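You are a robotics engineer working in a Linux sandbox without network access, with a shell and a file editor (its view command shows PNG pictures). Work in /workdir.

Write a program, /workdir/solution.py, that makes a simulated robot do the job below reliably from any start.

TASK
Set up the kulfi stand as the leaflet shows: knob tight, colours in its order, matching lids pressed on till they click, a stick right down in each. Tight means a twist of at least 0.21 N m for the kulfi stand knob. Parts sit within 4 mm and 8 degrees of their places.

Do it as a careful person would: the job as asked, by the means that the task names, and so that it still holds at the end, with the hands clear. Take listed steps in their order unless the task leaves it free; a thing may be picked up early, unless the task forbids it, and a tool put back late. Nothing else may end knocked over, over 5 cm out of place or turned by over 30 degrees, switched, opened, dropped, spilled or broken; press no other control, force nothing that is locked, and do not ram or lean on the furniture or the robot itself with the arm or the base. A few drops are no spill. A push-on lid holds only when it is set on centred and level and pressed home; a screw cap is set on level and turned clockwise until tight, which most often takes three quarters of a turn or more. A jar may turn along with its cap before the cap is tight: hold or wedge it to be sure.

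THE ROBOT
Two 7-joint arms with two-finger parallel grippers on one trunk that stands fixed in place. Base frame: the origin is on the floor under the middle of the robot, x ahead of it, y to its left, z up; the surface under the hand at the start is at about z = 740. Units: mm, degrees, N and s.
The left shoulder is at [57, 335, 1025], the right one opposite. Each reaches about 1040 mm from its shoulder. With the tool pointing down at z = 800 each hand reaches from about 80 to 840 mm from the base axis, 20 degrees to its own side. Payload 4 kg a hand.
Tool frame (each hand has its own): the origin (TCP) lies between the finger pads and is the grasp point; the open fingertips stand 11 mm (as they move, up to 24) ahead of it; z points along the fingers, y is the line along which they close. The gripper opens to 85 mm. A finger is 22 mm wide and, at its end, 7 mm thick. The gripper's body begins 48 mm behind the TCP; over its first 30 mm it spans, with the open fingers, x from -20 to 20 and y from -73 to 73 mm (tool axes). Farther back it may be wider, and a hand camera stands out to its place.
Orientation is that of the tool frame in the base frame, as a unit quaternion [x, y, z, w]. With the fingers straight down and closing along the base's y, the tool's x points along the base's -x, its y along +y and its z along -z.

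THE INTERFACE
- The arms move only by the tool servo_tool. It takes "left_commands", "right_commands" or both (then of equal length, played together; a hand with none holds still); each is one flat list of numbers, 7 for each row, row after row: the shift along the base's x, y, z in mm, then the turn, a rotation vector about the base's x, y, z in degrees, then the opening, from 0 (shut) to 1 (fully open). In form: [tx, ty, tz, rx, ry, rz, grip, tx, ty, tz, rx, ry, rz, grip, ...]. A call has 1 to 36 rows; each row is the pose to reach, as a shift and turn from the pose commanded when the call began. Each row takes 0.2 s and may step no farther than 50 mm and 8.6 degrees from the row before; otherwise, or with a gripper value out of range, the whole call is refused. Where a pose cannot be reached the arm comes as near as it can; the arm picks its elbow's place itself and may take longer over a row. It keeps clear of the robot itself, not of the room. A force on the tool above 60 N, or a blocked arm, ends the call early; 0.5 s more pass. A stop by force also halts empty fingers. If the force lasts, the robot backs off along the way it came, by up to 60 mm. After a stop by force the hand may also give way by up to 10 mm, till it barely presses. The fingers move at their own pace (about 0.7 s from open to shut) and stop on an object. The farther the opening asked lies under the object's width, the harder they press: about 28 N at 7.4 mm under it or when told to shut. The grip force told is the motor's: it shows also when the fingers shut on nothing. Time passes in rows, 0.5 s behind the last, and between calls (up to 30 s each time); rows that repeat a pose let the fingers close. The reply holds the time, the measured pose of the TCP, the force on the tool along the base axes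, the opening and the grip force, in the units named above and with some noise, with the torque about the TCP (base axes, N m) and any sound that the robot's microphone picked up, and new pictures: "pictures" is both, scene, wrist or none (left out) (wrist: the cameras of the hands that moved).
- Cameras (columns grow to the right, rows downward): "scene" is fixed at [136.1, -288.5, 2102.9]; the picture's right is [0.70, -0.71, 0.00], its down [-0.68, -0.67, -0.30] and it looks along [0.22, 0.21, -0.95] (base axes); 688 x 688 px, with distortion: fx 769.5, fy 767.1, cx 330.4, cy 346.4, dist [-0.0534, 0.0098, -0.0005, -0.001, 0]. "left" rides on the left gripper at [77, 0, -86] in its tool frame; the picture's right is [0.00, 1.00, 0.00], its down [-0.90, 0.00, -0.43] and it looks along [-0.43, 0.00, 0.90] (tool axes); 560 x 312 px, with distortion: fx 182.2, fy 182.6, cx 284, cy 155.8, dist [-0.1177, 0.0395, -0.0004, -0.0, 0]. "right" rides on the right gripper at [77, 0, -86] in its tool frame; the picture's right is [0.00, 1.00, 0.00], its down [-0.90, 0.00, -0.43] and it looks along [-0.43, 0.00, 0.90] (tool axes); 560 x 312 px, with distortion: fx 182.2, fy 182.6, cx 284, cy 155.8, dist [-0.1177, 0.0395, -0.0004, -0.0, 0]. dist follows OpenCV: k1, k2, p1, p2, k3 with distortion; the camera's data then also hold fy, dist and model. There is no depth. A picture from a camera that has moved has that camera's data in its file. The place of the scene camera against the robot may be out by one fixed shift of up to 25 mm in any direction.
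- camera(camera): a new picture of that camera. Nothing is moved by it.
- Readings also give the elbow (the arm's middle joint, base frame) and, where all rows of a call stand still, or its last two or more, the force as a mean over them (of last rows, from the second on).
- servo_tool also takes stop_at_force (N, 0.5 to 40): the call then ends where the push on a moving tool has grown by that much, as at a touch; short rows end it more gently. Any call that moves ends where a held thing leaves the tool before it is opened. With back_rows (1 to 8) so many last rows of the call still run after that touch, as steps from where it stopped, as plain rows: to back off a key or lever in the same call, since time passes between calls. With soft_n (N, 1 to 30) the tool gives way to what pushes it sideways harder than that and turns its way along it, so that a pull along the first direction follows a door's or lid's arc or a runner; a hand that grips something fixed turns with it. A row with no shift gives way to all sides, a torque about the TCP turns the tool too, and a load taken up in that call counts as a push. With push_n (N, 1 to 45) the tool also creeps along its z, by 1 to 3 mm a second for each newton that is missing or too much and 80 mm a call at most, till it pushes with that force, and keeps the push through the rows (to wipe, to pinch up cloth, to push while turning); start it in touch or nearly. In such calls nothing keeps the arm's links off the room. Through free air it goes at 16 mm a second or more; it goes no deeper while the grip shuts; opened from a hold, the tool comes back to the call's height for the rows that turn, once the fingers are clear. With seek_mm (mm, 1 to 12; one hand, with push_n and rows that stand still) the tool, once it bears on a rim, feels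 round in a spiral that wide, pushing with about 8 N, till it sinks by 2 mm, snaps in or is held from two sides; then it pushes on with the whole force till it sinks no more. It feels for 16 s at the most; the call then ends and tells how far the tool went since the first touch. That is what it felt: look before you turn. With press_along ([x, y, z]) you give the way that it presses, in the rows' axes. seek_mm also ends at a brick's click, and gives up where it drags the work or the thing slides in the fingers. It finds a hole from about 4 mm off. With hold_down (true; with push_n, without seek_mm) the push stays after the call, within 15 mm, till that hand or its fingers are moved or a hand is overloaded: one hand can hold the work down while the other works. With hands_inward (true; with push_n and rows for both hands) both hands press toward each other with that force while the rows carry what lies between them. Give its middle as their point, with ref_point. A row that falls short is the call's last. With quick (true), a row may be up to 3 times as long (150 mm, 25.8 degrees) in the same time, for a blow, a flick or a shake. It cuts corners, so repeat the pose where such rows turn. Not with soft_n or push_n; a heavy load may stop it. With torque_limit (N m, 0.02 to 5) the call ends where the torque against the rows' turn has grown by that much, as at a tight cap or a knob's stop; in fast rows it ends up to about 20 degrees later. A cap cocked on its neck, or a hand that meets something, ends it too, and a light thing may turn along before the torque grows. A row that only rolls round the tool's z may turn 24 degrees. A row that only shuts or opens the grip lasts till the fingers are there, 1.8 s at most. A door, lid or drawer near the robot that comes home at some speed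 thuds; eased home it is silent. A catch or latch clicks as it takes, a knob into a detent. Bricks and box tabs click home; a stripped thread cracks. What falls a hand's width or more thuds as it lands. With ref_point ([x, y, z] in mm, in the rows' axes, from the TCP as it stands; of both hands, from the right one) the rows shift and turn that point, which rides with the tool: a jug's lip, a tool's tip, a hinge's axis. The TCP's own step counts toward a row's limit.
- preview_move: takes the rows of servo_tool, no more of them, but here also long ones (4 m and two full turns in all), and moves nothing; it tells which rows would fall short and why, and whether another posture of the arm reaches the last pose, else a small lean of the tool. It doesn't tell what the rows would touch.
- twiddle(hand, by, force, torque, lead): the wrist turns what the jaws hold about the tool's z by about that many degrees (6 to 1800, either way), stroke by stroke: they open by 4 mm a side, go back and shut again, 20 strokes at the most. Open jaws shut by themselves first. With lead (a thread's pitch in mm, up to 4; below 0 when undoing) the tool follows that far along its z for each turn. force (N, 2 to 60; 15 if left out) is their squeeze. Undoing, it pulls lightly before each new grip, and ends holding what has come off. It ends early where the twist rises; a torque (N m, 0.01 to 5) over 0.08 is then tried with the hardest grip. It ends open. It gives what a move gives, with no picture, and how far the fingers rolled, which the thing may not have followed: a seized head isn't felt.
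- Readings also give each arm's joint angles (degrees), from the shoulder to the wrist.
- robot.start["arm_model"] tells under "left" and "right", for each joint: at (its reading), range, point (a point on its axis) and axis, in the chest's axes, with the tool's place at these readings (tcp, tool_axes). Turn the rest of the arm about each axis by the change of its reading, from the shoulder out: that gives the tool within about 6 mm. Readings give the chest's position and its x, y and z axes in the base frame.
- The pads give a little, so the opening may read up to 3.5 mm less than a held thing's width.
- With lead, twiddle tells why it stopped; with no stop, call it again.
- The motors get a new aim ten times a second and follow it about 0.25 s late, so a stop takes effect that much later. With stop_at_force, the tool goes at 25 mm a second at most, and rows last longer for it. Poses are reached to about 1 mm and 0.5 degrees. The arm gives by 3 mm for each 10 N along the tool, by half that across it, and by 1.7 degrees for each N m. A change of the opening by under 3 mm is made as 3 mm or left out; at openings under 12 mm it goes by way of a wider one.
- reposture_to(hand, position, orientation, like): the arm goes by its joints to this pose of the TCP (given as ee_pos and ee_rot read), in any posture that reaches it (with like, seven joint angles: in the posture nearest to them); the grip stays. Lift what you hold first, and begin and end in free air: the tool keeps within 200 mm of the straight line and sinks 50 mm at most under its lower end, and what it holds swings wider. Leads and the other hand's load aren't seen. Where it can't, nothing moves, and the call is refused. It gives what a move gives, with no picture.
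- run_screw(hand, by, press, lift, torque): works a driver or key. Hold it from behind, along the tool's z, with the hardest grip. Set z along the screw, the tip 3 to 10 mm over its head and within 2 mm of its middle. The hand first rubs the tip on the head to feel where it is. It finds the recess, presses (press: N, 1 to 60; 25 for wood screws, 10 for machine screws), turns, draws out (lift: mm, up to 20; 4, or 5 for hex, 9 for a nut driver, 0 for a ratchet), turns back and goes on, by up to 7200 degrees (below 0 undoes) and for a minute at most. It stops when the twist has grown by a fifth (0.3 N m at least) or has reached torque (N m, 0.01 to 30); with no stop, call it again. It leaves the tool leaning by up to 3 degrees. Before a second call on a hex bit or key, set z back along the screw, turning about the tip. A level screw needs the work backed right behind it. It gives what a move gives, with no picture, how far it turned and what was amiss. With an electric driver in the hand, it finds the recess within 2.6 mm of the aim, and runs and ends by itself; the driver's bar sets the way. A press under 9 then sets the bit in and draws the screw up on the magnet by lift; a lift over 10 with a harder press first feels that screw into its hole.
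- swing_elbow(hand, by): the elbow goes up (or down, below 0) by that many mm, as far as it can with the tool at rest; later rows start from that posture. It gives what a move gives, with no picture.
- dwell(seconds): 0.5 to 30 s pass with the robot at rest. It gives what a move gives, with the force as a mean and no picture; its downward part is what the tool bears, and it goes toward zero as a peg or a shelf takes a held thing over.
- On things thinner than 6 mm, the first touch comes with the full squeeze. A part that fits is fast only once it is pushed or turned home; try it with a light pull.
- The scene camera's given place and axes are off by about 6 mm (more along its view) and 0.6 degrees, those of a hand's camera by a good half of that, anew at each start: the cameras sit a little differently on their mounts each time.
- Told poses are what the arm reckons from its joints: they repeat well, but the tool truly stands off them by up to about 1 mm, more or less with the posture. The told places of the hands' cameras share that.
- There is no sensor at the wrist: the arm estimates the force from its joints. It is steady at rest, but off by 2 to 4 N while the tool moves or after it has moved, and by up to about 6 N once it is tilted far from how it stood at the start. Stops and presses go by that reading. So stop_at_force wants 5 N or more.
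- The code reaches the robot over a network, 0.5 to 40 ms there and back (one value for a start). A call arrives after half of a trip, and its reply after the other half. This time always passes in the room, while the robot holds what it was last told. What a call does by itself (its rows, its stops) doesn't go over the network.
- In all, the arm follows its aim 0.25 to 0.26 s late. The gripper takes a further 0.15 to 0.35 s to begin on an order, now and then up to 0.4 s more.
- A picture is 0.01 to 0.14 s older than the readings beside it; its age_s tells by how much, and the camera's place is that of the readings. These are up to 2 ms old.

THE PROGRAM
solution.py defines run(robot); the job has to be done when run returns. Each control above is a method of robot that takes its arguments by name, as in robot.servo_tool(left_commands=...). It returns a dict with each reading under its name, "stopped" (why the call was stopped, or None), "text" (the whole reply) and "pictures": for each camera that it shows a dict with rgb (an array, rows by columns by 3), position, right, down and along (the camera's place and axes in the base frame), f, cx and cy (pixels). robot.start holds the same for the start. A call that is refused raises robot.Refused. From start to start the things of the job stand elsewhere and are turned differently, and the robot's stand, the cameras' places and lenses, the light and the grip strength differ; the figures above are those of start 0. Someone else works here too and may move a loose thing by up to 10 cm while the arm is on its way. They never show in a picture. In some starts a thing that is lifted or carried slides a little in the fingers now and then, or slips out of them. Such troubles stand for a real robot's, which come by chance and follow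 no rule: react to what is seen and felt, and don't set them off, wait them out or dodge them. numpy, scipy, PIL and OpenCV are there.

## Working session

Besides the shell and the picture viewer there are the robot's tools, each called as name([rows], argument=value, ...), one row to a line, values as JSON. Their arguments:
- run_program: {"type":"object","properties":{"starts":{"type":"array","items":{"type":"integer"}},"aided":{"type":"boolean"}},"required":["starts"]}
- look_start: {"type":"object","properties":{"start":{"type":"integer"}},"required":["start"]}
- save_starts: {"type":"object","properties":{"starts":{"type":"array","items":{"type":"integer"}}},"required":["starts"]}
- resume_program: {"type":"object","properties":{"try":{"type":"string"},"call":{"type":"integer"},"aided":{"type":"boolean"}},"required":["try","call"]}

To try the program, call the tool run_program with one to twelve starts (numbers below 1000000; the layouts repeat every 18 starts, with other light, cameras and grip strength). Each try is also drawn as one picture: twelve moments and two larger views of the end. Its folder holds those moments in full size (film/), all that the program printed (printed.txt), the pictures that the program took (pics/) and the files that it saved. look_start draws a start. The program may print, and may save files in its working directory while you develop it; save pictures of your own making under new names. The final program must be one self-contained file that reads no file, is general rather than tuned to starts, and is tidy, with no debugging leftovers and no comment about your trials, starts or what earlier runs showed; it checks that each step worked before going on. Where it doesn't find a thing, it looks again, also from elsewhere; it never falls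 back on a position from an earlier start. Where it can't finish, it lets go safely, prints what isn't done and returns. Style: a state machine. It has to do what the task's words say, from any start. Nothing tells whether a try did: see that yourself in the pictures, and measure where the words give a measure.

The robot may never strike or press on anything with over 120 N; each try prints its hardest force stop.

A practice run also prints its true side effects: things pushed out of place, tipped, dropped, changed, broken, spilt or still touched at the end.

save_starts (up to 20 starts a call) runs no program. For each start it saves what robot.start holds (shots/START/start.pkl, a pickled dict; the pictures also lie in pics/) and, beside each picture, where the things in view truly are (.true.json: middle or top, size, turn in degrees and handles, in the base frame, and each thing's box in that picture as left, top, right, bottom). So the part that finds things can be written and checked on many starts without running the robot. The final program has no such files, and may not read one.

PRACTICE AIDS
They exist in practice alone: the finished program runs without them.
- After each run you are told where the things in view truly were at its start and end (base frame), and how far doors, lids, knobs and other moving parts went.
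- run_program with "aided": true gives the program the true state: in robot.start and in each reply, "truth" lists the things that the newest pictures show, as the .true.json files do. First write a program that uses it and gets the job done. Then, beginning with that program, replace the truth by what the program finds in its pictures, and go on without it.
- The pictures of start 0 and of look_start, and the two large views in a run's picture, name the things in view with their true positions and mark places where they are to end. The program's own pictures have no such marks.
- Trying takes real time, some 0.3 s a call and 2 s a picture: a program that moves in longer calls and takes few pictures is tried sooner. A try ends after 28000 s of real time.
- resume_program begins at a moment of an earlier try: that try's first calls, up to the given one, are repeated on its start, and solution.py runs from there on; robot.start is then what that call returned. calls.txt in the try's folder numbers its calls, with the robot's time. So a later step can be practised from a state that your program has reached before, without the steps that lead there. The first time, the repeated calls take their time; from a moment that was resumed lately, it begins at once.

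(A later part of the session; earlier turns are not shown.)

run_program(starts=[66,68,69,70,71,72], aided=true)

```text
start 66: the program ran to its end; ended at 1198 s after 697 calls; force stops 0; side effects: none; picture: runs/030_start66/film.png
truly, at the start (base frame, mm): kulfi stand middle [516.0, -40.0, 780.0], turned -95.0 degrees; holed kulfi plate middle [565.0, 188.0, 748.0], turned 22.0 degrees; filled kulfi mould middle [337.0, 41.0, 782.0], turned -45.0 degrees; kulfi stick middle [559.0, -284.0, 813.0], turned -59.0 degrees; filled kulfi mould middle [373.0, 145.0, 782.0], turned -32.0 degrees; kulfi stick middle [582.0, -318.0, 813.0], turned -59.0 degrees; filled kulfi mould middle [389.0, 248.0, 782.0], turned 122.0 degrees; kulfi stick middle [601.0, -352.0, 813.0], turned -59.0 degrees; filled kulfi mould middle [433.0, 360.0, 782.0], turned 129.0 degrees; kulfi stick middle [623.0, -386.0, 813.0], turned -59.0 degrees; filled kulfi mould middle [313.0, 287.0, 782.0], turned 167.0 degrees; kulfi stick middle [644.0, -420.0, 813.0], turned -59.0 degrees; filled kulfi mould middle [282.0, -48.0, 782.0], turned 145.0 degrees; kulfi stick middle [663.0, -455.0, 813.0], turned -59.0 degrees; kulfi stand knob middle [355.0, -24.0, 753.0], turned 94.0 degrees; kulfi mould lid middle [345.0, -407.0, 749.0], turned 173.0 degrees
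truly, at the end (base frame, mm): kulfi stand middle [517.0, -40.0, 780.0], turned -95.0 degrees; holed kulfi plate middle [517.0, -40.0, 800.0], turned 86.0 degrees; filled kulfi mould middle [512.0, -101.0, 790.0], turned 87.0 degrees; kulfi stick middle [559.0, -284.0, 813.0], turned -59.0 degrees; filled kulfi mould middle [567.0, -74.0, 790.0], turned 6.0 degrees; kulfi stick middle [582.0, -318.0, 813.0], turned -59.0 degrees; filled kulfi mould middle [461.0, -66.0, 790.0], turned 123.0 degrees; kulfi stick middle [601.0, -352.0, 813.0], turned -59.0 degrees; filled kulfi mould middle [521.0, 22.0, 790.0], turned 89.0 degrees; kulfi stick middle [623.0, -386.0, 813.0], turned -59.0 degrees; filled kulfi mould middle [466.0, -4.0, 790.0], turned -133.0 degrees; kulfi stick middle [644.0, -420.0, 813.0], turned -59.0 degrees; filled kulfi mould middle [572.0, -13.0, 790.0], turned -169.0 degrees; kulfi stick middle [663.0, -455.0, 813.0], turned -59.0 degrees; kulfi stand knob middle [517.0, -40.0, 828.0], turned -106.0 degrees; kulfi mould lid middle [345.0, -407.0, 749.0], turned 173.0 degrees
102 FETCH: injected drop
190 a knob is not in sight
298 a knob is not in sight
602 PLACE: injected drop
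722 PLACE: injected drop
1198 the kulfi stand is set up

start 68: the program ran to its end; ended at 1402 s after 805 calls; force stops 0; side effects: none; picture: runs/030_start68/film.png
truly, at the start (base frame, mm): kulfi stand middle [607.0, 42.0, 780.0], turned -86.0 degrees; holed kulfi plate middle [669.0, 316.0, 748.0], turned -16.0 degrees; filled kulfi mould middle [418.0, 128.0, 782.0], turned -128.0 degrees; kulfi stick middle [738.0, -142.0, 813.0], turned -105.0 degrees; filled kulfi mould middle [433.0, 211.0, 782.0], turned -66.0 degrees; kulfi stick middle [729.0, -181.0, 813.0], turned -105.0 degrees; filled kulfi mould middle [477.0, 372.0, 782.0], turned -85.0 degrees; kulfi stick middle [718.0, -219.0, 813.0], turned -105.0 degrees; filled kulfi mould middle [392.0, 377.0, 782.0], turned -113.0 degrees; kulfi stick middle [709.0, -259.0, 813.0], turned -105.0 degrees; filled kulfi mould middle [476.0, 296.0, 782.0], turned -21.0 degrees; kulfi stick middle [699.0, -297.0, 813.0], turned -105.0 degrees; filled kulfi mould middle [368.0, 220.0, 782.0], turned 95.0 degrees; kulfi stick middle [687.0, -335.0, 813.0], turned -105.0 degrees; kulfi stand knob middle [457.0, -29.0, 753.0], turned 38.0 degrees; kulfi mould lid middle [419.0, -272.0, 749.0], turned -52.0 degrees
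truly, at the end (base frame, mm): kulfi stand middle [609.0, 42.0, 780.0], turned -86.0 degrees; holed kulfi plate middle [609.0, 42.0, 800.0], turned -146.0 degrees; filled kulfi mould middle [604.0, 104.0, 790.0], turned -127.0 degrees; kulfi stick middle [738.0, -142.0, 813.0], turned -105.0 degrees; filled kulfi mould middle [523.0, -458.0, 782.0], turned -80.0 degrees; kulfi stick middle [729.0, -181.0, 813.0], turned -105.0 degrees; filled kulfi mould middle [634.0, 283.0, 782.0], turned -27.0 degrees; kulfi stick middle [718.0, -219.0, 813.0], turned -105.0 degrees; filled kulfi mould middle [613.0, -19.0, 790.0], turned -43.0 degrees; kulfi stick middle [709.0, -259.0, 813.0], turned -105.0 degrees; filled kulfi mould middle [664.0, 15.0, 790.0], turned -2.0 degrees; kulfi stick middle [699.0, -297.0, 813.0], turned -105.0 degrees; filled kulfi mould middle [660.0, 77.0, 790.0], turned 134.0 degrees; kulfi stick middle [687.0, -335.0, 813.0], turned -105.0 degrees; kulfi stand knob middle [609.0, 42.0, 828.0], turned -140.0 degrees; kulfi mould lid middle [419.0, -272.0, 749.0], turned -52.0 degrees
98 FETCH: injected drop
191 a knob is not in sight
287 a knob is not in sight
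549 FETCH: the knob could not be taken
801 PLACE: injected drop
892 PLACE: injected drop
992 a mould is not in sight
CAP

start 69: the program ran to its end; ended at 1401 s after 784 calls; force stops 0; side effects: none; picture: runs/030_start69/film.png
truly, at the start (base frame, mm): kulfi stand middle [508.0, -21.0, 780.0], turned -88.0 degrees; holed kulfi plate middle [586.0, 237.0, 748.0], turned -63.0 degrees; filled kulfi mould middle [336.0, 132.0, 782.0], turned 145.0 degrees; kulfi stick middle [692.0, -197.0, 813.0], turned -113.0 degrees; filled kulfi mould middle [645.0, -25.0, 782.0], turned -51.0 degrees; kulfi stick middle [678.0, -235.0, 813.0], turned -113.0 degrees; filled kulfi mould middle [346.0, 44.0, 782.0], turned 38.0 degrees; kulfi stick middle [661.0, -270.0, 813.0], turned -113.0 degrees; filled kulfi mould middle [419.0, 298.0, 782.0], turned -92.0 degrees; kulfi stick middle [647.0, -308.0, 813.0], turned -113.0 degrees; filled kulfi mould middle [367.0, 377.0, 782.0], turned 19.0 degrees; kulfi stick middle [632.0, -345.0, 813.0], turned -113.0 degrees; filled kulfi mould middle [360.0, 233.0, 782.0], turned 178.0 degrees; kulfi stick middle [615.0, -381.0, 813.0], turned -113.0 degrees; kulfi stand knob middle [348.0, -44.0, 753.0], turned -109.0 degrees; kulfi mould lid middle [390.0, -408.0, 749.0], turned -168.0 degrees
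truly, at the end (base frame, mm): kulfi stand middle [510.0, -19.0, 780.0], turned -89.0 degrees; holed kulfi plate middle [509.0, -19.0, 800.0], turned -29.0 degrees; filled kulfi mould middle [507.0, 43.0, 791.0], turned -172.0 degrees; kulfi stick middle [692.0, -197.0, 813.0], turned -113.0 degrees; filled kulfi mould middle [563.0, -50.0, 790.0], turned -52.0 degrees; kulfi stick middle [678.0, -235.0, 813.0], turned -113.0 degrees; filled kulfi mould middle [415.0, -105.0, 758.0], turned -164.0 degrees; kulfi stick middle [661.0, -270.0, 813.0], turned -113.0 degrees; filled kulfi mould middle [419.0, 298.0, 782.0], turned -92.0 degrees; kulfi stick middle [647.0, -308.0, 813.0], turned -113.0 degrees; filled kulfi mould middle [367.0, 377.0, 782.0], turned 19.0 degrees; kulfi stick middle [632.0, -345.0, 813.0], turned -113.0 degrees; filled kulfi mould middle [562.0, 13.0, 790.0], turned -94.0 degrees; kulfi stick middle [615.0, -381.0, 813.0], turned -113.0 degrees; kulfi stand knob middle [510.0, -19.0, 828.0], turned -31.0 degrees; kulfi mould lid middle [390.0, -408.0, 749.0], turned -168.0 degrees
76 FETCH: the plate slipped out of the fingers
159 FETCH: injected drop
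259 a knob is not in sight
364 a knob is not in sight
663 PLACE: injected drop
828 CHECK_MOULD: the mould is not in its place
1034 PLACE: injected drop
1330 PLACE: injected drop
CAP

start 70: the program ran to its end; ended at 1321 s after 731 calls; force stops 0; side effects: none; picture: runs/030_start70/film.png
truly, at the start (base frame, mm): kulfi stand middle [540.0, -13.0, 780.0], turned -101.0 degrees; holed kulfi plate middle [618.0, 217.0, 748.0], turned 180.0 degrees; filled kulfi mould middle [344.0, 108.0, 782.0], turned 15.0 degrees; kulfi stick middle [628.0, -205.0, 813.0], turned -102.0 degrees; filled kulfi mould middle [373.0, 38.0, 782.0], turned 47.0 degrees; kulfi stick middle [622.0, -245.0, 813.0], turned -102.0 degrees; filled kulfi mould middle [345.0, 214.0, 782.0], turned -133.0 degrees; kulfi stick middle [612.0, -284.0, 813.0], turned -102.0 degrees; filled kulfi mould middle [467.0, 275.0, 782.0], turned -168.0 degrees; kulfi stick middle [605.0, -324.0, 813.0], turned -102.0 degrees; filled kulfi mould middle [453.0, 175.0, 782.0], turned 42.0 degrees; kulfi stick middle [597.0, -363.0, 813.0], turned -102.0 degrees; filled kulfi mould middle [377.0, 342.0, 782.0], turned 73.0 degrees; kulfi stick middle [587.0, -401.0, 813.0], turned -102.0 degrees; kulfi stand knob middle [296.0, 22.0, 753.0], turned -160.0 degrees; kulfi mould lid middle [370.0, -277.0, 749.0], turned -177.0 degrees
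truly, at the end (base frame, mm): kulfi stand middle [542.0, -12.0, 780.0], turned -101.0 degrees; holed kulfi plate middle [542.0, -12.0, 801.0], turned -161.0 degrees; filled kulfi mould middle [554.0, 49.0, 791.0], turned 18.0 degrees; kulfi stick middle [628.0, -209.0, 813.0], turned -102.0 degrees; filled kulfi mould middle [496.0, 30.0, 791.0], turned 10.0 degrees; kulfi stick middle [620.0, -248.0, 813.0], turned -102.0 degrees; filled kulfi mould middle [602.0, 9.0, 793.0], turned -68.0 degrees; kulfi stick middle [612.0, -287.0, 813.0], turned -102.0 degrees; filled kulfi mould middle [531.0, -71.0, 790.0], turned -98.0 degrees; kulfi stick middle [602.0, -324.0, 813.0], turned -102.0 degrees; filled kulfi mould middle [589.0, -53.0, 791.0], turned 2.0 degrees; kulfi stick middle [595.0, -366.0, 813.0], turned -102.0 degrees; filled kulfi mould middle [484.0, -31.0, 790.0], turned -172.0 degrees; kulfi stick middle [587.0, -405.0, 813.0], turned -102.0 degrees; kulfi stand knob middle [542.0, -12.0, 827.0], turned -69.0 degrees; kulfi mould lid middle [370.0, -277.0, 749.0], turned -177.0 degrees
144 PLACE: injected drop
285 a mould is not in sight
366 PLACE: injected drop
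526 PLACE: injected drop
778 PLACE: injected drop
1156 PLACE: injected drop
1321 the kulfi stand is set up

start 71: the program ran to its end; ended at 841 s after 502 calls; force stops 0; side effects: none; picture: runs/030_start71/film.png
truly, at the start (base frame, mm): kulfi stand middle [607.0, 52.0, 780.0], turned -83.0 degrees; holed kulfi plate middle [704.0, 328.0, 748.0], turned -36.0 degrees; filled kulfi mould middle [425.0, 195.0, 782.0], turned 9.0 degrees; kulfi stick middle [684.0, -118.0, 813.0], turned -87.0 degrees; filled kulfi mould middle [489.0, 413.0, 782.0], turned -58.0 degrees; kulfi stick middle [688.0, -158.0, 813.0], turned -87.0 degrees; filled kulfi mould middle [404.0, 337.0, 782.0], turned -61.0 degrees; kulfi stick middle [689.0, -197.0, 813.0], turned -87.0 degrees; filled kulfi mould middle [499.0, 336.0, 782.0], turned -102.0 degrees; kulfi stick middle [693.0, -238.0, 813.0], turned -87.0 degrees; filled kulfi mould middle [433.0, 265.0, 782.0], turned 17.0 degrees; kulfi stick middle [695.0, -278.0, 813.0], turned -87.0 degrees; filled kulfi mould middle [510.0, 194.0, 782.0], turned 126.0 degrees; kulfi stick middle [696.0, -317.0, 813.0], turned -87.0 degrees; kulfi stand knob middle [446.0, 107.0, 753.0], turned 147.0 degrees; kulfi mould lid middle [433.0, -293.0, 749.0], turned -115.0 degrees
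truly, at the end (base frame, mm): kulfi stand middle [607.0, 51.0, 780.0], turned -83.0 degrees; holed kulfi plate middle [607.0, 51.0, 801.0], turned -24.0 degrees; filled kulfi mould middle [601.0, 113.0, 790.0], turned 15.0 degrees; kulfi stick middle [684.0, -118.0, 813.0], turned -87.0 degrees; filled kulfi mould middle [552.0, 76.0, 791.0], turned -95.0 degrees; kulfi stick middle [688.0, -158.0, 813.0], turned -87.0 degrees; filled kulfi mould middle [557.0, 15.0, 790.0], turned -61.0 degrees; kulfi stick middle [689.0, -197.0, 813.0], turned -87.0 degrees; filled kulfi mould middle [613.0, -11.0, 790.0], turned -162.0 degrees; kulfi stick middle [693.0, -238.0, 813.0], turned -87.0 degrees; filled kulfi mould middle [664.0, 26.0, 791.0], turned -44.0 degrees; kulfi stick middle [695.0, -278.0, 813.0], turned -87.0 degrees; filled kulfi mould middle [657.0, 87.0, 791.0], turned 136.0 degrees; kulfi stick middle [696.0, -317.0, 813.0], turned -87.0 degrees; kulfi stand knob middle [607.0, 51.0, 828.0], turned -118.0 degrees; kulfi mould lid middle [433.0, -293.0, 749.0], turned -115.0 degrees
172 PLACE: injected drop
356 PLACE: injected drop
550 PLACE: injected drop
646 PLACE: injected drop
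841 the kulfi stand is set up

start 72: the program ran to its end; ended at 881 s after 525 calls; force stops 0; side effects: none; picture: runs/030_start72/film.png
truly, at the start (base frame, mm): kulfi stand middle [540.0, -43.0, 780.0], turned -93.0 degrees; holed kulfi plate middle [541.0, 195.0, 748.0], turned -96.0 degrees; filled kulfi mould middle [353.0, 32.0, 782.0], turned 2.0 degrees; kulfi stick middle [679.0, -265.0, 813.0], turned -118.0 degrees; filled kulfi mould middle [452.0, 352.0, 782.0], turned 150.0 degrees; kulfi stick middle [662.0, -302.0, 813.0], turned -118.0 degrees; filled kulfi mould middle [279.0, 263.0, 782.0], turned 107.0 degrees; kulfi stick middle [642.0, -336.0, 813.0], turned -118.0 degrees; filled kulfi mould middle [352.0, 270.0, 782.0], turned 136.0 degrees; kulfi stick middle [624.0, -373.0, 813.0], turned -118.0 degrees; filled kulfi mould middle [320.0, 168.0, 782.0], turned 44.0 degrees; kulfi stick middle [605.0, -408.0, 813.0], turned -118.0 degrees; filled kulfi mould middle [395.0, 139.0, 782.0], turned 69.0 degrees; kulfi stick middle [585.0, -442.0, 813.0], turned -118.0 degrees; kulfi stand knob middle [391.0, -119.0, 753.0], turned -119.0 degrees; kulfi mould lid middle [343.0, -427.0, 749.0], turned -40.0 degrees
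truly, at the end (base frame, mm): kulfi stand middle [540.0, -43.0, 780.0], turned -93.0 degrees; holed kulfi plate middle [541.0, -44.0, 800.0], turned -33.0 degrees; filled kulfi mould middle [544.0, 18.0, 790.0], turned 3.0 degrees; kulfi stick middle [679.0, -265.0, 813.0], turned -118.0 degrees; filled kulfi mould middle [592.0, -78.0, 790.0], turned 149.0 degrees; kulfi stick middle [662.0, -302.0, 813.0], turned -118.0 degrees; filled kulfi mould middle [486.0, -72.0, 791.0], turned 27.0 degrees; kulfi stick middle [642.0, -336.0, 813.0], turned -118.0 degrees; filled kulfi mould middle [536.0, -105.0, 790.0], turned -156.0 degrees; kulfi stick middle [624.0, -373.0, 813.0], turned -118.0 degrees; filled kulfi mould middle [489.0, -9.0, 790.0], turned 64.0 degrees; kulfi stick middle [605.0, -408.0, 813.0], turned -118.0 degrees; filled kulfi mould middle [596.0, -16.0, 790.0], turned 69.0 degrees; kulfi stick middle [585.0, -442.0, 813.0], turned -118.0 degrees; kulfi stand knob middle [540.0, -43.0, 828.0], turned 9.0 degrees; kulfi mould lid middle [343.0, -427.0, 749.0], turned -40.0 degrees
98 FETCH: injected drop
206 a knob is not in sight
314 a knob is not in sight
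710 PLACE: injected drop
881 the kulfi stand is set up
```

```bash
cd /workdir/dev; ls; wc -l p1.py p2.py p3.py devtail.py; cat build.py; ls ../runs | tail -20
```

```text
base.py
build.py
c1.py
c2.py
c3.py
c4.py
c5.py
c6.py
cal1.py
cases.pkl
data.py
devtail.py
e1.py
e10.py
e11.py
e12.py
e13.py
e2.py
e3.py
e4.py
e5.py
e6.py
e7.py
e8.py
e9.py
ed.py
ev.py
ev2.py
ev3.py
fixL6.npy
fixR6.npy
h1.py
h2.py
h3.py
held.py
hunts.pkl
k1.py
lg.py
m1.py
m2.py
mont.py
nt.sh
old
p1.py
p2.py
p3.py
q1.py
rp.py
sol.py
t1.py
t19.py
t2.py
t20.py
t21.py
t22.py
t23.py
t24.py
t25.py
t30.py
tv.py
u1.py
u2.py
u3.py
v19.py
vis0.py
x1.py
x2.py
x3.py
x4.py
x5.py
x6.py
x7.py
   643 p1.py
   389 p2.py
   942 p3.py
    98 devtail.py
  2072 total
import sys,re,pickle,base64
src=''.join(open('/workdir/dev/'+f).read() for f in ('p1.py','p2.py','p3.py'))
if len(sys.argv)>1 and sys.argv[1]=='final':
    src=''.join(l for l in src.splitlines(True) if not l.rstrip().endswith('# DEV'))
else:
    src+=open('/workdir/dev/devtail.py').read()
    open('/workdir/dev/sol.py','w').write(src)
    if len(sys.argv)>2:
        LOG,SN=pickle.load(open('/workdir/runs/%s/log.pkl'%sys.argv[1],'rb'))
        src+='\nSNAP = %r\nCLOCK[1] = %s\n'%(base64.b64encode(SN[int(sys.argv[2])]).decode(),sys.argv[2])
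    if len(sys.argv)>3: src+=open(sys.argv[3]).read()
open('/workdir/solution.py','w').write(src)
print(len(src.splitlines()),'lines')
027_start60
027_start61
027_start62
027_start63
027_start64
027_start65
027_start66
028_start59
029_start59
029_start61
029_start63
029_start64
029_start65
029_start67
030_start66
030_start68
030_start69
030_start70
030_start71
030_start72
```

```bash
cd /workdir/dev; cat p1.py
```

```text
"""Sets up the kulfi stand as its leaflet shows.

A state machine runs through the leaflet's steps: plate, knob, moulds, lids, sticks. Each part is
found afresh just before it is taken, is measured in the fingers, and is checked once it is set.
A part that goes missing is hunted for, and one that lies askew is set upright before it is used.
Lengths are in mm, angles in degrees, forces in N, torques in N m.
"""
import contextlib
import copy
import itertools
import math
from collections import Counter
from dataclasses import dataclass, replace
from enum import Enum, auto

import cv2
import numpy as np
from scipy.spatial.transform import Rotation

# ---------------------------------------------------------------------------------------------
# The parts


@dataclass(frozen=True)
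class Kind:
    name: str
    profile: tuple      # circles (height over the foot, radius) that span the shape
    width: float = 0    # between the pads
    pinch: float = 0    # height over the foot at which the pads take it
    bite: float = 0     # how far the fingertips reach past that height
    lean: float = 0     # how far the hand may lean with it
    entry: float = 0    # height of its foot over the table where it may first touch the stand
    seat: float = 0     # the same once it is set
    slack: float = 0    # how far over that height it may be felt to stop
    push: float = 0     # the force with which it is pressed before the fingers let go
    rests: tuple = ()   # tilts at which it may be let go on the table, each with a cost
    boss: tuple = ()    # a further circle, which stands out from its top
    marks: tuple = ()   # rings (height, radius, side they show to, look, weight) that tell top from bottom

    @property
    def height(self):
        return self.profile[-1][0]

    @property
    def radius(self):
        return max(radius for _, radius in self.profile)

    @property
    def solid(self):
        return self.profile + (self.boss,) * bool(self.boss)

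    @property
    def size(self):
        return math.hypot(self.radius, self.height / 2)


STAND = Kind('stand', ((8, 87.6),))
PLATE = Kind('plate', ((4, 87.9),), width=28.3, pinch=12, bite=4.5, lean=15, entry=81, seat=52, slack=3.5,
             rests=((0, 0),))
KNOB = Kind('knob', ((0, 8), (8, 15.7), (26, 15.7)), width=31.4, pinch=18, bite=8, entry=81, seat=75, slack=4.5,
            rests=((0, 0), (10, 2), (90, 12), (105, 15)), marks=((0, 5, -1, 'brass', 0.6),))
MOULD = Kind('mould', ((0, 13), (73, 21), (85, 21)), width=42, pinch=82, bite=17, lean=25, entry=56, seat=8, slack=5,
             rests=((0, 0), (84, 12)))
LID = Kind('lid', ((0, 24.4), (11, 24.2)), width=48.8, pinch=7, bite=4.5, lean=20, entry=93, seat=83, slack=4.5, push=20,
           rests=((0, 0), (25, 1), (45, 2), (60, 5), (90, 15)), boss=(18, 6),
           marks=((18, 1, 1, 'hole', 0.25), (9, 1, -1, 'hole', 0.25), (15, 3, 0, None, 0.15)))
STICK = Kind('stick', ((0, 2.7), (130, 2.7)), width=5.6, pinch=118, bite=12, lean=40, entry=102, seat=24, slack=20,
             rests=((90, 10), (70, 12), (50, 15)))

TABLE = 740.0
UP = np.array([0.0, 0.0, 1.0])
UPRIGHT = Rotation.identity()
HOLE_CIRCLE, HOLE_RADIUS = 62.0, 18.3
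RACK_LENGTH, RACK_WIDTH, RACK_TOP, RACK_PITCH = 240.0, 50.0, TABLE + 40, 40.0

# Hue range, and the weights of red, green and blue that bring out an edge against grey or white.
TINTS = {'pink': ((-45, 6), (1, -1, 0)),
         'green': ((62, 170), (-0.7, 1, -0.3)),
         'yellow': ((29, 58), (0.5, 0.5, -1)),
         'wood': ((6, 29), (1, -0.3, -0.7)),
         'cane': ((25, 44), (1, -0.3, -0.7)),
         'brass': ((15, 65), (0.5, 0.5, -1))}
COLOURS = ('pink', 'green', 'yellow')
TABLE_GREY = 110


def bearing(angle):
    """Level unit vectors at these angles."""
    angle = np.radians(angle)
    return np.stack([np.cos(angle), np.sin(angle), np.zeros_like(angle)], axis=-1)


def wrap(angle, period=360.0):
    return (angle + period / 2) % period - period / 2


def unit(vectors):
    return vectors / (np.linalg.norm(vectors, axis=-1, keepdims=True) + 1e-9)


def yawed(angle):
    return Rotation.from_rotvec(np.multiply.outer(angle, UP), degrees=True)


def pitched(angle):
    return Rotation.from_rotvec(np.multiply.outer(angle, (0, 1, 0)), degrees=True)


def level_distance(first, second):
    return np.linalg.norm((first - second)[..., :2], axis=-1)


def hull_points(profile, count=60):
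    ring = bearing(np.arange(count) * 360 / count)
    return np.vstack([height * UP + radius * ring for height, radius in profile])


def tip_reach(opening):
    """How far the fingertips stand ahead of the TCP."""
    return math.sqrt(57.15 ** 2 - (opening / 2 - 4.925) ** 2) - 32.045


def finger_thickness(behind_tip):
    return np.interp(behind_tip, (0, 30, 55), (7.5, 9, 31))


# ---------------------------------------------------------------------------------------------
# Seeing


class Camera:
    """A camera's mount on its carrier (a tool, or the base), and the correction found for it."""

    def __init__(self, picture, origin=np.zeros(3), turn=UPRIGHT):
        axes = np.column_stack([picture['right'], picture['down'], picture['along']])
        self.place = turn.inv().apply(np.array(picture['position']) - origin)
        self.axes = turn.inv() * Rotation.from_matrix(axes)
        self.correct(np.zeros(6))

    def correct(self, correction):
        self.correction = correction
        self.true_place = self.place + correction[:3]
        self.true_axes = (Rotation.from_rotvec(correction[3:], degrees=True) * self.axes).as_matrix()


class View:
    """One picture, with the geometry to project the room into it."""

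    def __init__(self, picture, camera, origin=np.zeros(3), turn=UPRIGHT, opening=None):
        self.camera, self.origin, self.turn, self.opening = camera, origin, turn.as_matrix(), opening
        self.focal = np.array([picture['f'], picture.get('fy', picture['f'])])
        self.centre = np.array([picture['cx'], picture['cy']])
        self.distortion = picture.get('dist', (0, 0, 0, 0, 0))
        self.rgb = self.balance(np.asarray(picture['rgb'], np.float32))
        self.size = np.array(self.rgb.shape[1::-1])
        self.hidden = np.zeros(self.rgb.shape[:2], np.float32)     # the height under which each pixel shows nothing
        self.cache = {}

    @staticmethod
    def balance(rgb):
        """Scales the channels so that the commonest dull colour, the table's, is a middle grey."""
        pixels = cv2.blur(rgb, (5, 5))[::4, ::4].reshape(-1, 3)
        top, low = pixels.max(1), pixels.min(1)
        dull = pixels[(top > 50) & (top < 190) & (top - low < 0.3 * top)]
        if len(dull) < 200:
            return rgb
        level = np.median(dull.mean(1))
        cast = np.median(dull / dull.mean(1, keepdims=True), axis=0)
        return (rgb / cast * (TABLE_GREY / level)).astype(np.float32)

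    @property
    def eye(self):
        return self.origin + self.turn @ self.camera.true_place

    def project(self, points):
        local = (points - self.eye) @ (self.turn @ self.camera.true_axes)
        depth = np.maximum(local[..., 2], 1.0)
        x, y = np.clip(local[..., 0] / depth, -3, 3), np.clip(local[..., 1] / depth, -3, 3)
        k1, k2, p1, p2, k3 = self.distortion
        r2 = x * x + y * y
        radial = 1 + r2 * (k1 + r2 * (k2 + r2 * k3))
        bent = np.stack([x * radial + 2 * p1 * x * y + p2 * (r2 + 2 * x * x),
                         y * radial + p1 * (r2 + 2 * y * y) + 2 * p2 * x * y], axis=-1)
        return bent * self.focal + self.centre

    def onto_plane(self, pixels, points, normal=UP):
        """Where the rays of these pixels meet the planes through these points."""
        matrix = np.array([[self.focal[0], 0, self.centre[0]], [0, self.focal[1], self.centre[1]], [0, 0, 1]])
        flat = cv2.undistortPointsIter(np.asarray(pixels, float).reshape(-1, 1, 2), matrix,
                                       np.array(self.distortion, float), None, None, (3, 30, 1e-8))[:, 0]
        rays = np.c_[flat, np.ones(len(flat))] @ (self.turn @ self.camera.true_axes).T
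        return self.eye + rays * ((points - self.eye) @ normal / np.minimum(rays @ normal, -1e-3))[:, None]

    def hiding(self, bodies, margin=2, wholly=True):
        """The same view, less what these convex bodies cover, or only that of it which lies under their tops."""
        view, cover = copy.copy(self), np.zeros_like(self.hidden)
        for points in sorted(bodies, key=lambda points: points[:, 2].max()):
            outline = cv2.convexHull(np.round(self.project(points)).astype(np.int32))
            top = self.eye[2] if wholly else points[:, 2].max() - 2
            cv2.fillConvexPoly(cover, outline, top)
            cv2.polylines(cover, [outline], True, top, 2 * margin)
        view.hidden = np.maximum(self.hidden, cover)
        return view

    def sees(self, points):
        """Whether the points lie in the picture, and neither in a hidden part nor behind the gripper."""
        pixels = self.project(points)
        seen = ((pixels > 2) & (pixels < self.size - 3)).all(-1)
        seen &= sample(self.hidden, pixels, cv2.INTER_NEAREST) < points[..., 2]
        if self.opening is None:
            return seen
        eye = self.camera.true_place
        rays = (points - self.origin) @ self.turn - eye
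        for face in (12, -12):
            share = (face - eye[0]) / np.minimum(rays[..., 0], -1e-3)
            across = np.abs(eye[1] + share * rays[..., 1]) - self.opening / 2
            behind = tip_reach(self.opening) - eye[2] - share * rays[..., 2]
            finger = (behind > -2) & (across > -2) & (across < finger_thickness(behind) + 4)
            seen &= ~((share < 1) & (finger | (behind > 55)))
        return seen

    def likeness(self, look):
        """An image that is about 1 or more on things of this look, and about 0 on the table."""
        if look not in self.cache:
            light = np.log((self.rgb.mean(2) + 10) / (TABLE_GREY + 10)) / 0.3
            if look in TINTS:
                smooth = cv2.GaussianBlur(self.rgb, (0, 0), 0.7)
                hue, saturation, value = cv2.split(cv2.cvtColor(smooth, cv2.COLOR_RGB2HSV))
                first, last = TINTS[look][0]
                inside = (last - first) / 2 - np.abs(wrap(hue - (first + last) / 2))
                dull = 0.1 if look in ('pink', 'green', 'wood') else 0.2
                image = (np.clip(inside / 6 + 0.5, 0, 1) * np.clip((saturation - dull) / 0.2, 0, 1)
                         * np.clip((value - 15) / 15, 0, 1))
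                if look in ('cane', 'brass'):
                    image *= np.clip(light + 1.7, 0, 1)
            elif look == 'hole':
                image = np.abs(light - cv2.medianBlur(cv2.medianBlur(light, 5), 5)) / 1.5
            elif look == 'black':
                image = np.log((TABLE_GREY + 10) / (self.rgb.max(2) + 10)) / 0.3
            else:
                image = light if look == 'light' else -light
            self.cache[look] = image.astype(np.float32)
        return self.cache[look]

    def patches(self, look, width):
        """The likeness, within 0 and 1, of patches that are not much wider than so many mm."""
        if (look, width) not in self.cache:
            image = self.likeness('black' if look == 'dark' else look)
            side = int((1.5 * width + 8) * self.focal[0] / max(self.eye[2] - TABLE - 80, 80)) | 1
            rise = cv2.morphologyEx(image, cv2.MORPH_TOPHAT, np.ones((side, side)))
            if look == 'dark':      # against white, it loses a rim to the glare, but its gloss shows
                image, rise = (np.where(rise - image > 1.5, cv2.dilate(part, None), part) for part in ((image + rise) / 2, rise))
            image = np.minimum(image, rise)
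            self.cache[look, width] = np.clip(image - {'light': 1, 'dark': 0.4}.get(look, 0), 0, 1)
        return self.cache[look, width]

    def edge_image(self, look):
        weights = TINTS[look][1] if look in TINTS else np.full(3, 1 / 3 if look == 'light' else -1 / 3)
        return self.rgb @ np.array(weights, np.float32)


def sample(image, pixels, method=cv2.INTER_LINEAR):
    flat = pixels.reshape(-1, 2).astype(np.float32)
    padded = np.vstack([flat, np.zeros((-len(flat) % 1024 or 1024, 2), np.float32)]).reshape(-1, 1024, 2)
    values = cv2.remap(image, padded, None, method, borderMode=cv2.BORDER_REPLICATE)
    return values.ravel()[:len(flat)].reshape(pixels.shape[:-1])


def outline_match(view, profile, look, feet):
    """For each place, the shares of an upright thing's outline that are borne out and that are in view."""
    heights, radii = np.array(profile, float).T
    ring = bearing(np.arange(24) * 15.0)
    drop = np.maximum(view.eye[2] - feet[:, None, None, 2] - heights, 1.0)
    outermost = ((((feet - view.eye) @ ring.T)[..., None] + radii) / drop).argmax(-1)
    centres = feet[:, None] + heights[outermost][..., None] * UP
    pixel = np.linalg.norm(feet - view.eye, axis=1)[:, None, None] / view.focal[0]
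    band, radius = np.maximum(1.3 * pixel, 2.0), radii[outermost][..., None]
    image = view.likeness(look)
    inner = np.maximum(*(sample(image, view.project(centres + (radius - share * band) * ring)) for share in (0.4, 1)))
    outer = sample(image, view.project(centres + (radius + 1.3 * band) * ring))
    if look == 'dark':
        outer = np.maximum(outer, -outer - 1)
    seen = view.sees(centres + radius * ring)
    return np.array([(np.clip(inner - outer, -1, 1) * seen).mean(1), seen.mean(1)])


def grid(centre, half_x, half_y, step):
    xs, ys = np.meshgrid(np.arange(-half_x, half_x + 1e-6, step), np.arange(-half_y, half_y + 1e-6, step))
    return centre + np.stack([xs.ravel(), ys.ravel(), np.zeros(xs.size)], axis=1)


def search(views, profile, look, feet, count=1):
    """The places that the views agree on, as (match, foot), the best first."""
    def match(places):
        borne_out, in_view = sum(outline_match(view, profile, look, places) for view in views)
        return borne_out / np.maximum(in_view, 0.5 + 0.25 * len(views))

    height, radius = profile[-1]
    if look in TINTS:
        probes = feet[:, None] + height * UP + 0.7 * radius * bearing(np.arange(4) * 90.0)
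        votes = sum(sample(view.likeness(look), view.project(probes)).mean(1) > 0.3 for view in views)
        feet = feet[votes >= (len(views) + 2) // 3]
    found = []
    matches = match(feet) if len(feet) else np.zeros(0)
    while len(feet) and len(found) < count + 2:
        nearby = grid(feet[matches.argmax()], 4, 4, 1)
        fine = match(nearby)
        found.append((fine.max(), nearby[fine.argmax()]))
        apart = np.linalg.norm(feet - found[-1][1], axis=1) > 1.6 * radius
        feet, matches = feet[apart], matches[apart]
    return sorted(found, key=lambda entry: -entry[0])[:count]


def hull_match(view, image, bodies, inside, outside):
    """For convex bodies, the shares of the outline that the image bears out and that are in view.

    The image is probed so many pixels inside and outside of the outline.
< truncated lines 318-374 >
...view.project(points)) > 0.5 for view, image in zip(views, images)]
    votes = (seen & alike).sum(0)
    agreed = votes > 0.65 * seen.sum(0)
    return points[agreed], votes[agreed]


def settle(views, kind, look, seeds, posts, rng):
    """The pose among the seeds that suits the views best: (match, middle, axis).

    Guesses are bred in separate broods, one for each rough direction of the axis.
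    """
    directions = np.vstack([UP, -UP, bearing(np.arange(8) * 45.0)])
    first, second = rng.choice(seeds, (2, 4000))
    axes = unit(second - first + rng.normal(0, 0.4 * kind.radius, first.shape))
    broods = np.argsort(-directions @ axes.T, axis=1)[:, :300:3]
    middles, axes = (first + second)[broods] / 2, axes[broods]
    heights, radii = np.array(kind.solid, float).T
    posts = posts[level_distance(posts[:, :3], seeds[0]) < posts[:, 2] + 4 * kind.size + 30]
    for generation, spread in enumerate(np.geomspace(12, 1, 16)):
        if kind is KNOB:    # too round to show its tilt, but it always stands or lies
            axes = unit(np.where(np.abs(axes[..., 2:]) > 0.7, axes * UP, axes * (1, 1, 0)))
        middles = np.clip(middles, seeds.min(0) - kind.size / 2, seeds.max(0) + kind.size / 2)
        lowest = (axes[..., 2:] * (heights - kind.height / 2) - np.hypot(axes[..., :1], axes[..., 1:2]) * radii).min(-1)
        floor, ceiling = support(middles, posts[posts[:, 3] < TABLE + 10], 0), support(middles, posts, kind.size / 2) + 3
        middles[..., 2] = np.clip(middles[..., 2], floor - lowest, ceiling - lowest)
        matches = pose_match(views, kind, look, middles.reshape(-1, 3), axes.reshape(-1, 3), kind.marks).reshape(-1, 100)
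        fittest = np.argsort(-matches.max(1))[:max(len(directions) - generation, 3), None]
        parents = fittest, np.tile(np.argsort(-matches, axis=1)[fittest[:, 0], :10], 10)
        middles, axes = middles[parents], axes[parents]
        sizes = spread * rng.random((len(axes), 100, 1)) ** 2 * (np.arange(100) >= 10)[:, None]
        middles += sizes * (rng.normal(size=axes.shape) + rng.normal(size=sizes.shape) * axes * kind.height / 50)
        axes = unit(axes + sizes * rng.normal(size=axes.shape) / kind.size)
    return pose_match(views, kind, look, middles[0, :1], axes[0, :1])[0], middles[0, 0], axes[0, 0]


def find_strays(views, kind, look, centre, reach, posts, count):
    """Things that lie anyhow near a centre, on the table or on posts, as (match, middle, axis), the best first."""
    rng = np.random.default_rng(0)
    seeds, votes = seed_points(views, kind, look, centre, reach, rng)
    borne = seeds[:, 2] < support(seeds, posts, kind.size) + 2 * kind.size
    seeds, votes = seeds[borne], votes[borne]
    found = []
    while len(seeds) > 5 and len(found) < count:
        some = rng.permutation(np.unique(np.round(seeds / 6), axis=0, return_index=True)[1])[:1500]
        crowd = np.exp(-((seeds[some, None] - seeds[some]) ** 2).sum(-1) / kind.size ** 2) @ votes[some] ** 3.0
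        near = np.linalg.norm(seeds - seeds[some[crowd.argmax()]], axis=1) < kind.size + 15
        found.append(settle(views, kind, look, seeds[near], posts, rng))
        seeds, votes = seeds[~near], votes[~near]
    return sorted(found, key=lambda entry: -entry[0])


def find_new(scene, first, kind, look):
    """Where a fixed camera shows something of this look that its first picture did not, as (match, place)."""
    now, then = (view.patches(look, 2 * kind.radius) for view in (scene, first))
    new = ((now > 0.5) & (cv2.dilate(then, None) < 0.3) & (scene.hidden < TABLE)).astype(np.uint8)
    _, _, stats, middles = cv2.connectedComponentsWithStats(cv2.morphologyEx(new, cv2.MORPH_CLOSE, np.ones((5, 5))))
    return [(min(0.4 + area / 150, 1), scene.onto_plane(middle, (TABLE + 15) * UP)[0])
            for area, middle in zip(stats[1:, cv2.CC_STAT_AREA], middles[1:]) if area > 25]


def is_unchanged(scene, first, place):
    """Whether a fixed camera shows a place as its first picture did."""
    change = cv2.GaussianBlur(np.log((scene.rgb + 10) / (first.rgb + 10)), (0, 0), 1.5)
    return sample(np.abs(change).max(2), scene.project(grid(place, 8, 8, 2))).max() < 0.18


def find_edges(view, points, look, reach):
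    """Along the outline of the points' hull: (outline points, edge pixels, outward normals, count in view)."""
    pixels = view.project(points)
    corners = cv2.convexHull(pixels.astype(np.float32), returnPoints=False)[:, 0]
    corners = np.r_[corners, corners[0]]
    sides = np.diff(pixels[corners], axis=0)
    lengths = np.linalg.norm(sides, axis=1) + 1e-9
    run = np.r_[0, np.cumsum(lengths)]
    stations = np.arange(0.5, run[-1], max(1.5, run[-1] / 150))
    side = np.searchsorted(run, stations) - 1
    share = ((stations - run[side]) / lengths[side])[:, None]
    on = points[corners[side]] * (1 - share) + points[corners[side + 1]] * share
    at = view.project(on)
    normals = sides[side][:, ::-1] * (1, -1) / lengths[side][:, None]
    normals *= np.sign(((at - pixels.mean(0)) * normals).sum(1))[:, None]
    steps = np.arange(-reach - 1, reach + 1.01, 0.25)
    across = sample(view.edge_image(look), at[:, None] + steps[:, None] * normals[:, None], cv2.INTER_CUBIC)
    across = (np.roll(across, 1, axis=0) + across + np.roll(across, -1, axis=0)) / 3
    fall = across[:, :-8] - across[:, 8:]
    best = fall.argmax(1)
    seen = view.sees(on)
    good = seen & (best > 0) & (best < fall.shape[1] - 1) & (fall.max(1) > 5.5)
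    rows, best = np.flatnonzero(good), best[good]
    before, peak, after = (fall[rows, best + k] for k in (-1, 0, 1))
    offsets = steps[4:][best] + 0.125 * (before - after) / (before - 2 * peak + after - 1e-6)
    return on[good], at[good] + offsets[:, None] * normals[good], normals[good], seen.sum()


def solve(misfit, values, spreads, tolerance):
    """Robust least squares on a misfit in pixels; each value is held to zero by its spread."""
    free = np.flatnonzero(spreads)
    stiffness = 1 / spreads[free] ** 2
    for _ in range(6):
        residual = misfit(values)
        slopes = np.column_stack([(misfit(values + 0.01 * np.eye(len(values))[k]) - residual) / 0.01 for k in free])
        weighted = slopes.T / (1 + (residual / tolerance) ** 2)
        values = values.copy()
        values[free] -= np.linalg.solve(weighted @ slopes + np.diag(stiffness),
                                        weighted @ residual + stiffness * values[free])
    return values, misfit(values)


@dataclass
class Fit:
    place: np.ndarray
    turn: Rotation
    support: float      # share of the outline in view that lies on an edge
    growth: float       # pixels by which the outline looks wider than the model


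def fit_outline(views, points, look, place, turn=UPRIGHT, shift=(20, 20, 0), tilt=(0, 0, 0), reach=4.0,
                frame=UPRIGHT, camera=None):
    """Lays a convex body on the edges in the views.

    shift and tilt tell how freely it moves along and about the frame's axes. A camera that is
    named has its mount corrected along with it.
    """
    spreads = np.r_[shift, tilt, 0.4, (4, 4, 4, 0.45, 0.45, 0.45) if camera else np.zeros(6)]
    values = np.r_[np.zeros(7), camera.correction if camera else np.zeros(6)]

    def pose(trial):
        if camera:
            camera.correct(trial[7:])
        return place + frame.apply(trial[:3]), Rotation.from_rotvec(frame.apply(trial[3:6]), degrees=True) * turn

    def misfit(trial):
        at, turned = pose(trial)
        return np.concatenate([((view.project(at + body @ turned.as_matrix().T) - pixels) * normals).sum(1) + trial[6]
                               for view, body, pixels, normals in edges])

    for span in (reach, max(reach / 2, 2.0), 2.0):
        at, turned = pose(values)
        edges, in_view = [], 0
        for view in views:
            on, pixels, normals, count = find_edges(view, at + turned.apply(points), look, span)
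            edges.append((view, (on - at) @ turned.as_matrix(), pixels, normals))
            in_view += count
        if sum(len(entry[1]) for entry in edges) < 12:
            return Fit(place, turn, 0.0, 0.0)
        values, residual = solve(misfit, values, spreads, span / 4)
    return Fit(*pose(values), np.sum(np.abs(residual) < 0.8) / in_view, values[6])


def pattern_yaw(views, centre, circles):
    """The turn, within a sixth of a circle, of six like rings (height, radius) round the centre."""
    yaws = np.arange(0, 60, 0.5)
    ring = bearing(np.arange(24) * 15.0)
    middles = centre * (1, 1, 0) + HOLE_CIRCLE * bearing(yaws[:, None, None] + 60 * np.arange(6)[:, None])
    strength = np.zeros(len(yaws))
    for view, (height, radius) in itertools.product(views, circles):
        band = 0.8 * np.linalg.norm(centre - view.eye) / view.focal[0]
        inner, outer = (sample(view.likeness('light'), view.project(middles + height * UP + (radius + side) * ring))
                        for side in (-band, band))
        seen = view.sees(middles + height * UP + radius * ring)
        strength += (np.tanh(np.abs(inner - outer) * 1.5) * seen).sum((1, 2)) / np.maximum(seen.sum((1, 2)), 24)
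    offsets = wrap(yaws - yaws[strength.argmax()], 60)
    weights = np.maximum(strength - 0.3 * strength.max() - 0.7 * np.median(strength), 0) * (np.abs(offsets) < 8) + 1e-9
    return yaws[strength.argmax()] + offsets @ weights / weights.sum()


def colour_turn(views, centre, colours):
    """How far the stand has turned, if clearly, going by the colours of its moulds: {former direction: colour}."""
    turns, strength = np.arange(-180, 180, 1.5), 0
    rim = (MOULD.seat + MOULD.height) * UP + 17 * bearing(np.arange(12) * 30.0)
    for view, (direction, colour) in itertools.product(views, colours.items()):
        points = centre + HOLE_CIRCLE * bearing(direction + turns)[:, None] + rim
        strength += np.where(view.sees(points), sample(view.likeness(colour), view.project(points)), 0.5).mean(1)
    strength = strength / (len(views) * len(colours)) - np.abs(turns) / 2000
    return turns[strength.argmax()] if strength.max() > strength[len(turns) // 2] + 0.15 else 0.0


def find_discs(views, feet):
    """The stand and the plate, told apart by the plate's holes: {kind: foot}."""
    ring = HOLE_CIRCLE * bearing(np.arange(72) * 5.0) + 5 * UP
    discs = {}
    for match, foot in search(views, STAND.profile, 'light', feet, count=2):
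        if match < 0.5:
            continue
        light = np.concatenate([sample(view.likeness('light'), view.project(foot + ring))[view.sees(foot + ring)]
                                - sample(view.likeness('light'), view.project(foot + ring * (1.37, 1.37, 1))).mean()
                                for view in views])
        discs.setdefault(PLATE if np.mean(light < -1) > 0.33 else STAND, foot)
    return discs


def align(view, seen_at, true_at):
    """Corrects a fixed camera so that what it saw at some places falls on their true places."""
    pixels = view.project(np.array(seen_at))

    def misfit(correction):
        view.camera.correct(correction)
        return (view.project(np.array(true_at)) - pixels).ravel() * 3

    solve(misfit, view.camera.correction, np.array([20, 20, 15, 0.5, 0.5, 0.5]), 100)


RACK_FACE = np.array([(x * RACK_LENGTH / 2, y * RACK_WIDTH / 2, 0) for x in (-1, 1) for y in (-1, 1)])


def find_rack(views, centre):
    """The top face of the stick rack, as a Fit; None if it is not seen."""
    step, half = 3, 690
    places = grid(centre * (1, 1, 0) + RACK_TOP * UP, half, half, step)
    seen = [view.sees(places) for view in views]
    lit = [view.likeness('wood') * np.clip(view.likeness('light') + 1.7, 0, 1) for view in views]
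    wood = sum(sample(image, view.project(places)) * mask for view, image, mask in zip(views, lit, seen))
    wood = (wood / np.maximum(sum(seen), 1)).reshape(2 * half // step + 1, -1).astype(np.float32)
    patch = grid(np.zeros(3), 150, 150, step)
    best = (0.0, None, None)
    for yaw in range(0, 180, 4):
        beyond = (np.abs(yawed(-yaw).apply(patch)[:, :2]) - (RACK_LENGTH / 2, RACK_WIDTH / 2)).max(1)
        face, border = beyond < 0, (beyond > 0) & (beyond < 20)
        kernel = (face / face.sum() - border / border.sum()).reshape(101, 101).astype(np.float32)
        match = cv2.filter2D(wood, -1, kernel, borderType=cv2.BORDER_CONSTANT)
        best = max(best, (float(match.max()), int(match.argmax()), yaw), key=lambda entry: entry[0])
    if best[0] < 0.35:
        return None
    return fit_outline(views, RACK_FACE, 'wood', places[best[1]], yawed(best[2]), tilt=(0, 0, 5), reach=5)


LEAFLET_FACE = np.array([(0.355 * height, y, height) for height in (0, 260) for y in (-210, 210)])


def find_leaflet(views, stand):
    """The corners of the leaflet, which leans back behind the stand."""
    faces = np.vstack([grid(stand + (250, 0, 0), 100, 200, 10)[:, None] + yawed(yaw).apply(LEAFLET_FACE)
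                       for yaw in range(-12, 13, 4)])
    return faces[sum(hull_match(view, np.clip(view.likeness('light') - 1, 0, 1), faces, 4, 4)[0] for view in views).argmax()]


def read_leaflet(view):
    """The colours of the leaflet's view from above, clockwise from the far left; None if not legible."""
    spots = []
    for colour in COLOURS:
        _, _, stats, middles = cv2.connectedComponentsWithStats((view.likeness(colour) > 0.6).astype(np.uint8))
        spots += [(colour, middle, area) for (_, _, width, height, area), middle in zip(stats[1:], middles[1:])
                  if 15 < area < 900 and area > 0.5 * width * height]
    if len(spots) < 6:
        return None
    places = view.onto_plane([middle for _, middle, _ in spots], TABLE * UP)[:, :2]
    areas = np.array([area for _, _, area in spots])
    best = (0.12, None)
    for first, second in itertools.permutations(range(len(spots)), 2):
        side = places[second] - places[first]
        if not 12 < np.linalg.norm(side) < 48:
            continue
        for third in np.flatnonzero(np.linalg.norm(places - places[second], axis=1) < 48):
            next_side = places[third] - places[second]
            size = side[1] * next_side[0] - side[0] * next_side[1]
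            if size < 0.5 * np.linalg.norm(side) * np.linalg.norm(next_side) + 1:
                continue
            corners = places[first] + np.cumsum([0 * side, side, next_side, next_side - side, -side, -next_side], axis=0)
            distances = np.linalg.norm(corners[:, None] - places, axis=2)
            ring = distances.argmin(1)
            error = distances.min(1).mean() / math.sqrt(size)
            if error < best[0] and areas[ring].max() < 2.5 * areas[ring].min():
                best = (error, ring)
    if best[1] is None:
        return None
    ring = best[1]
    offsets = places[ring] - places[ring].mean(0)
    rightmost = np.argmin(offsets[:, 1] / np.linalg.norm(offsets, axis=1))
    order = tuple(spots[k][0] for k in np.roll(ring, 2 - rightmost))
    return order if all(order.count(colour) == 2 for colour in COLOURS) else None
```

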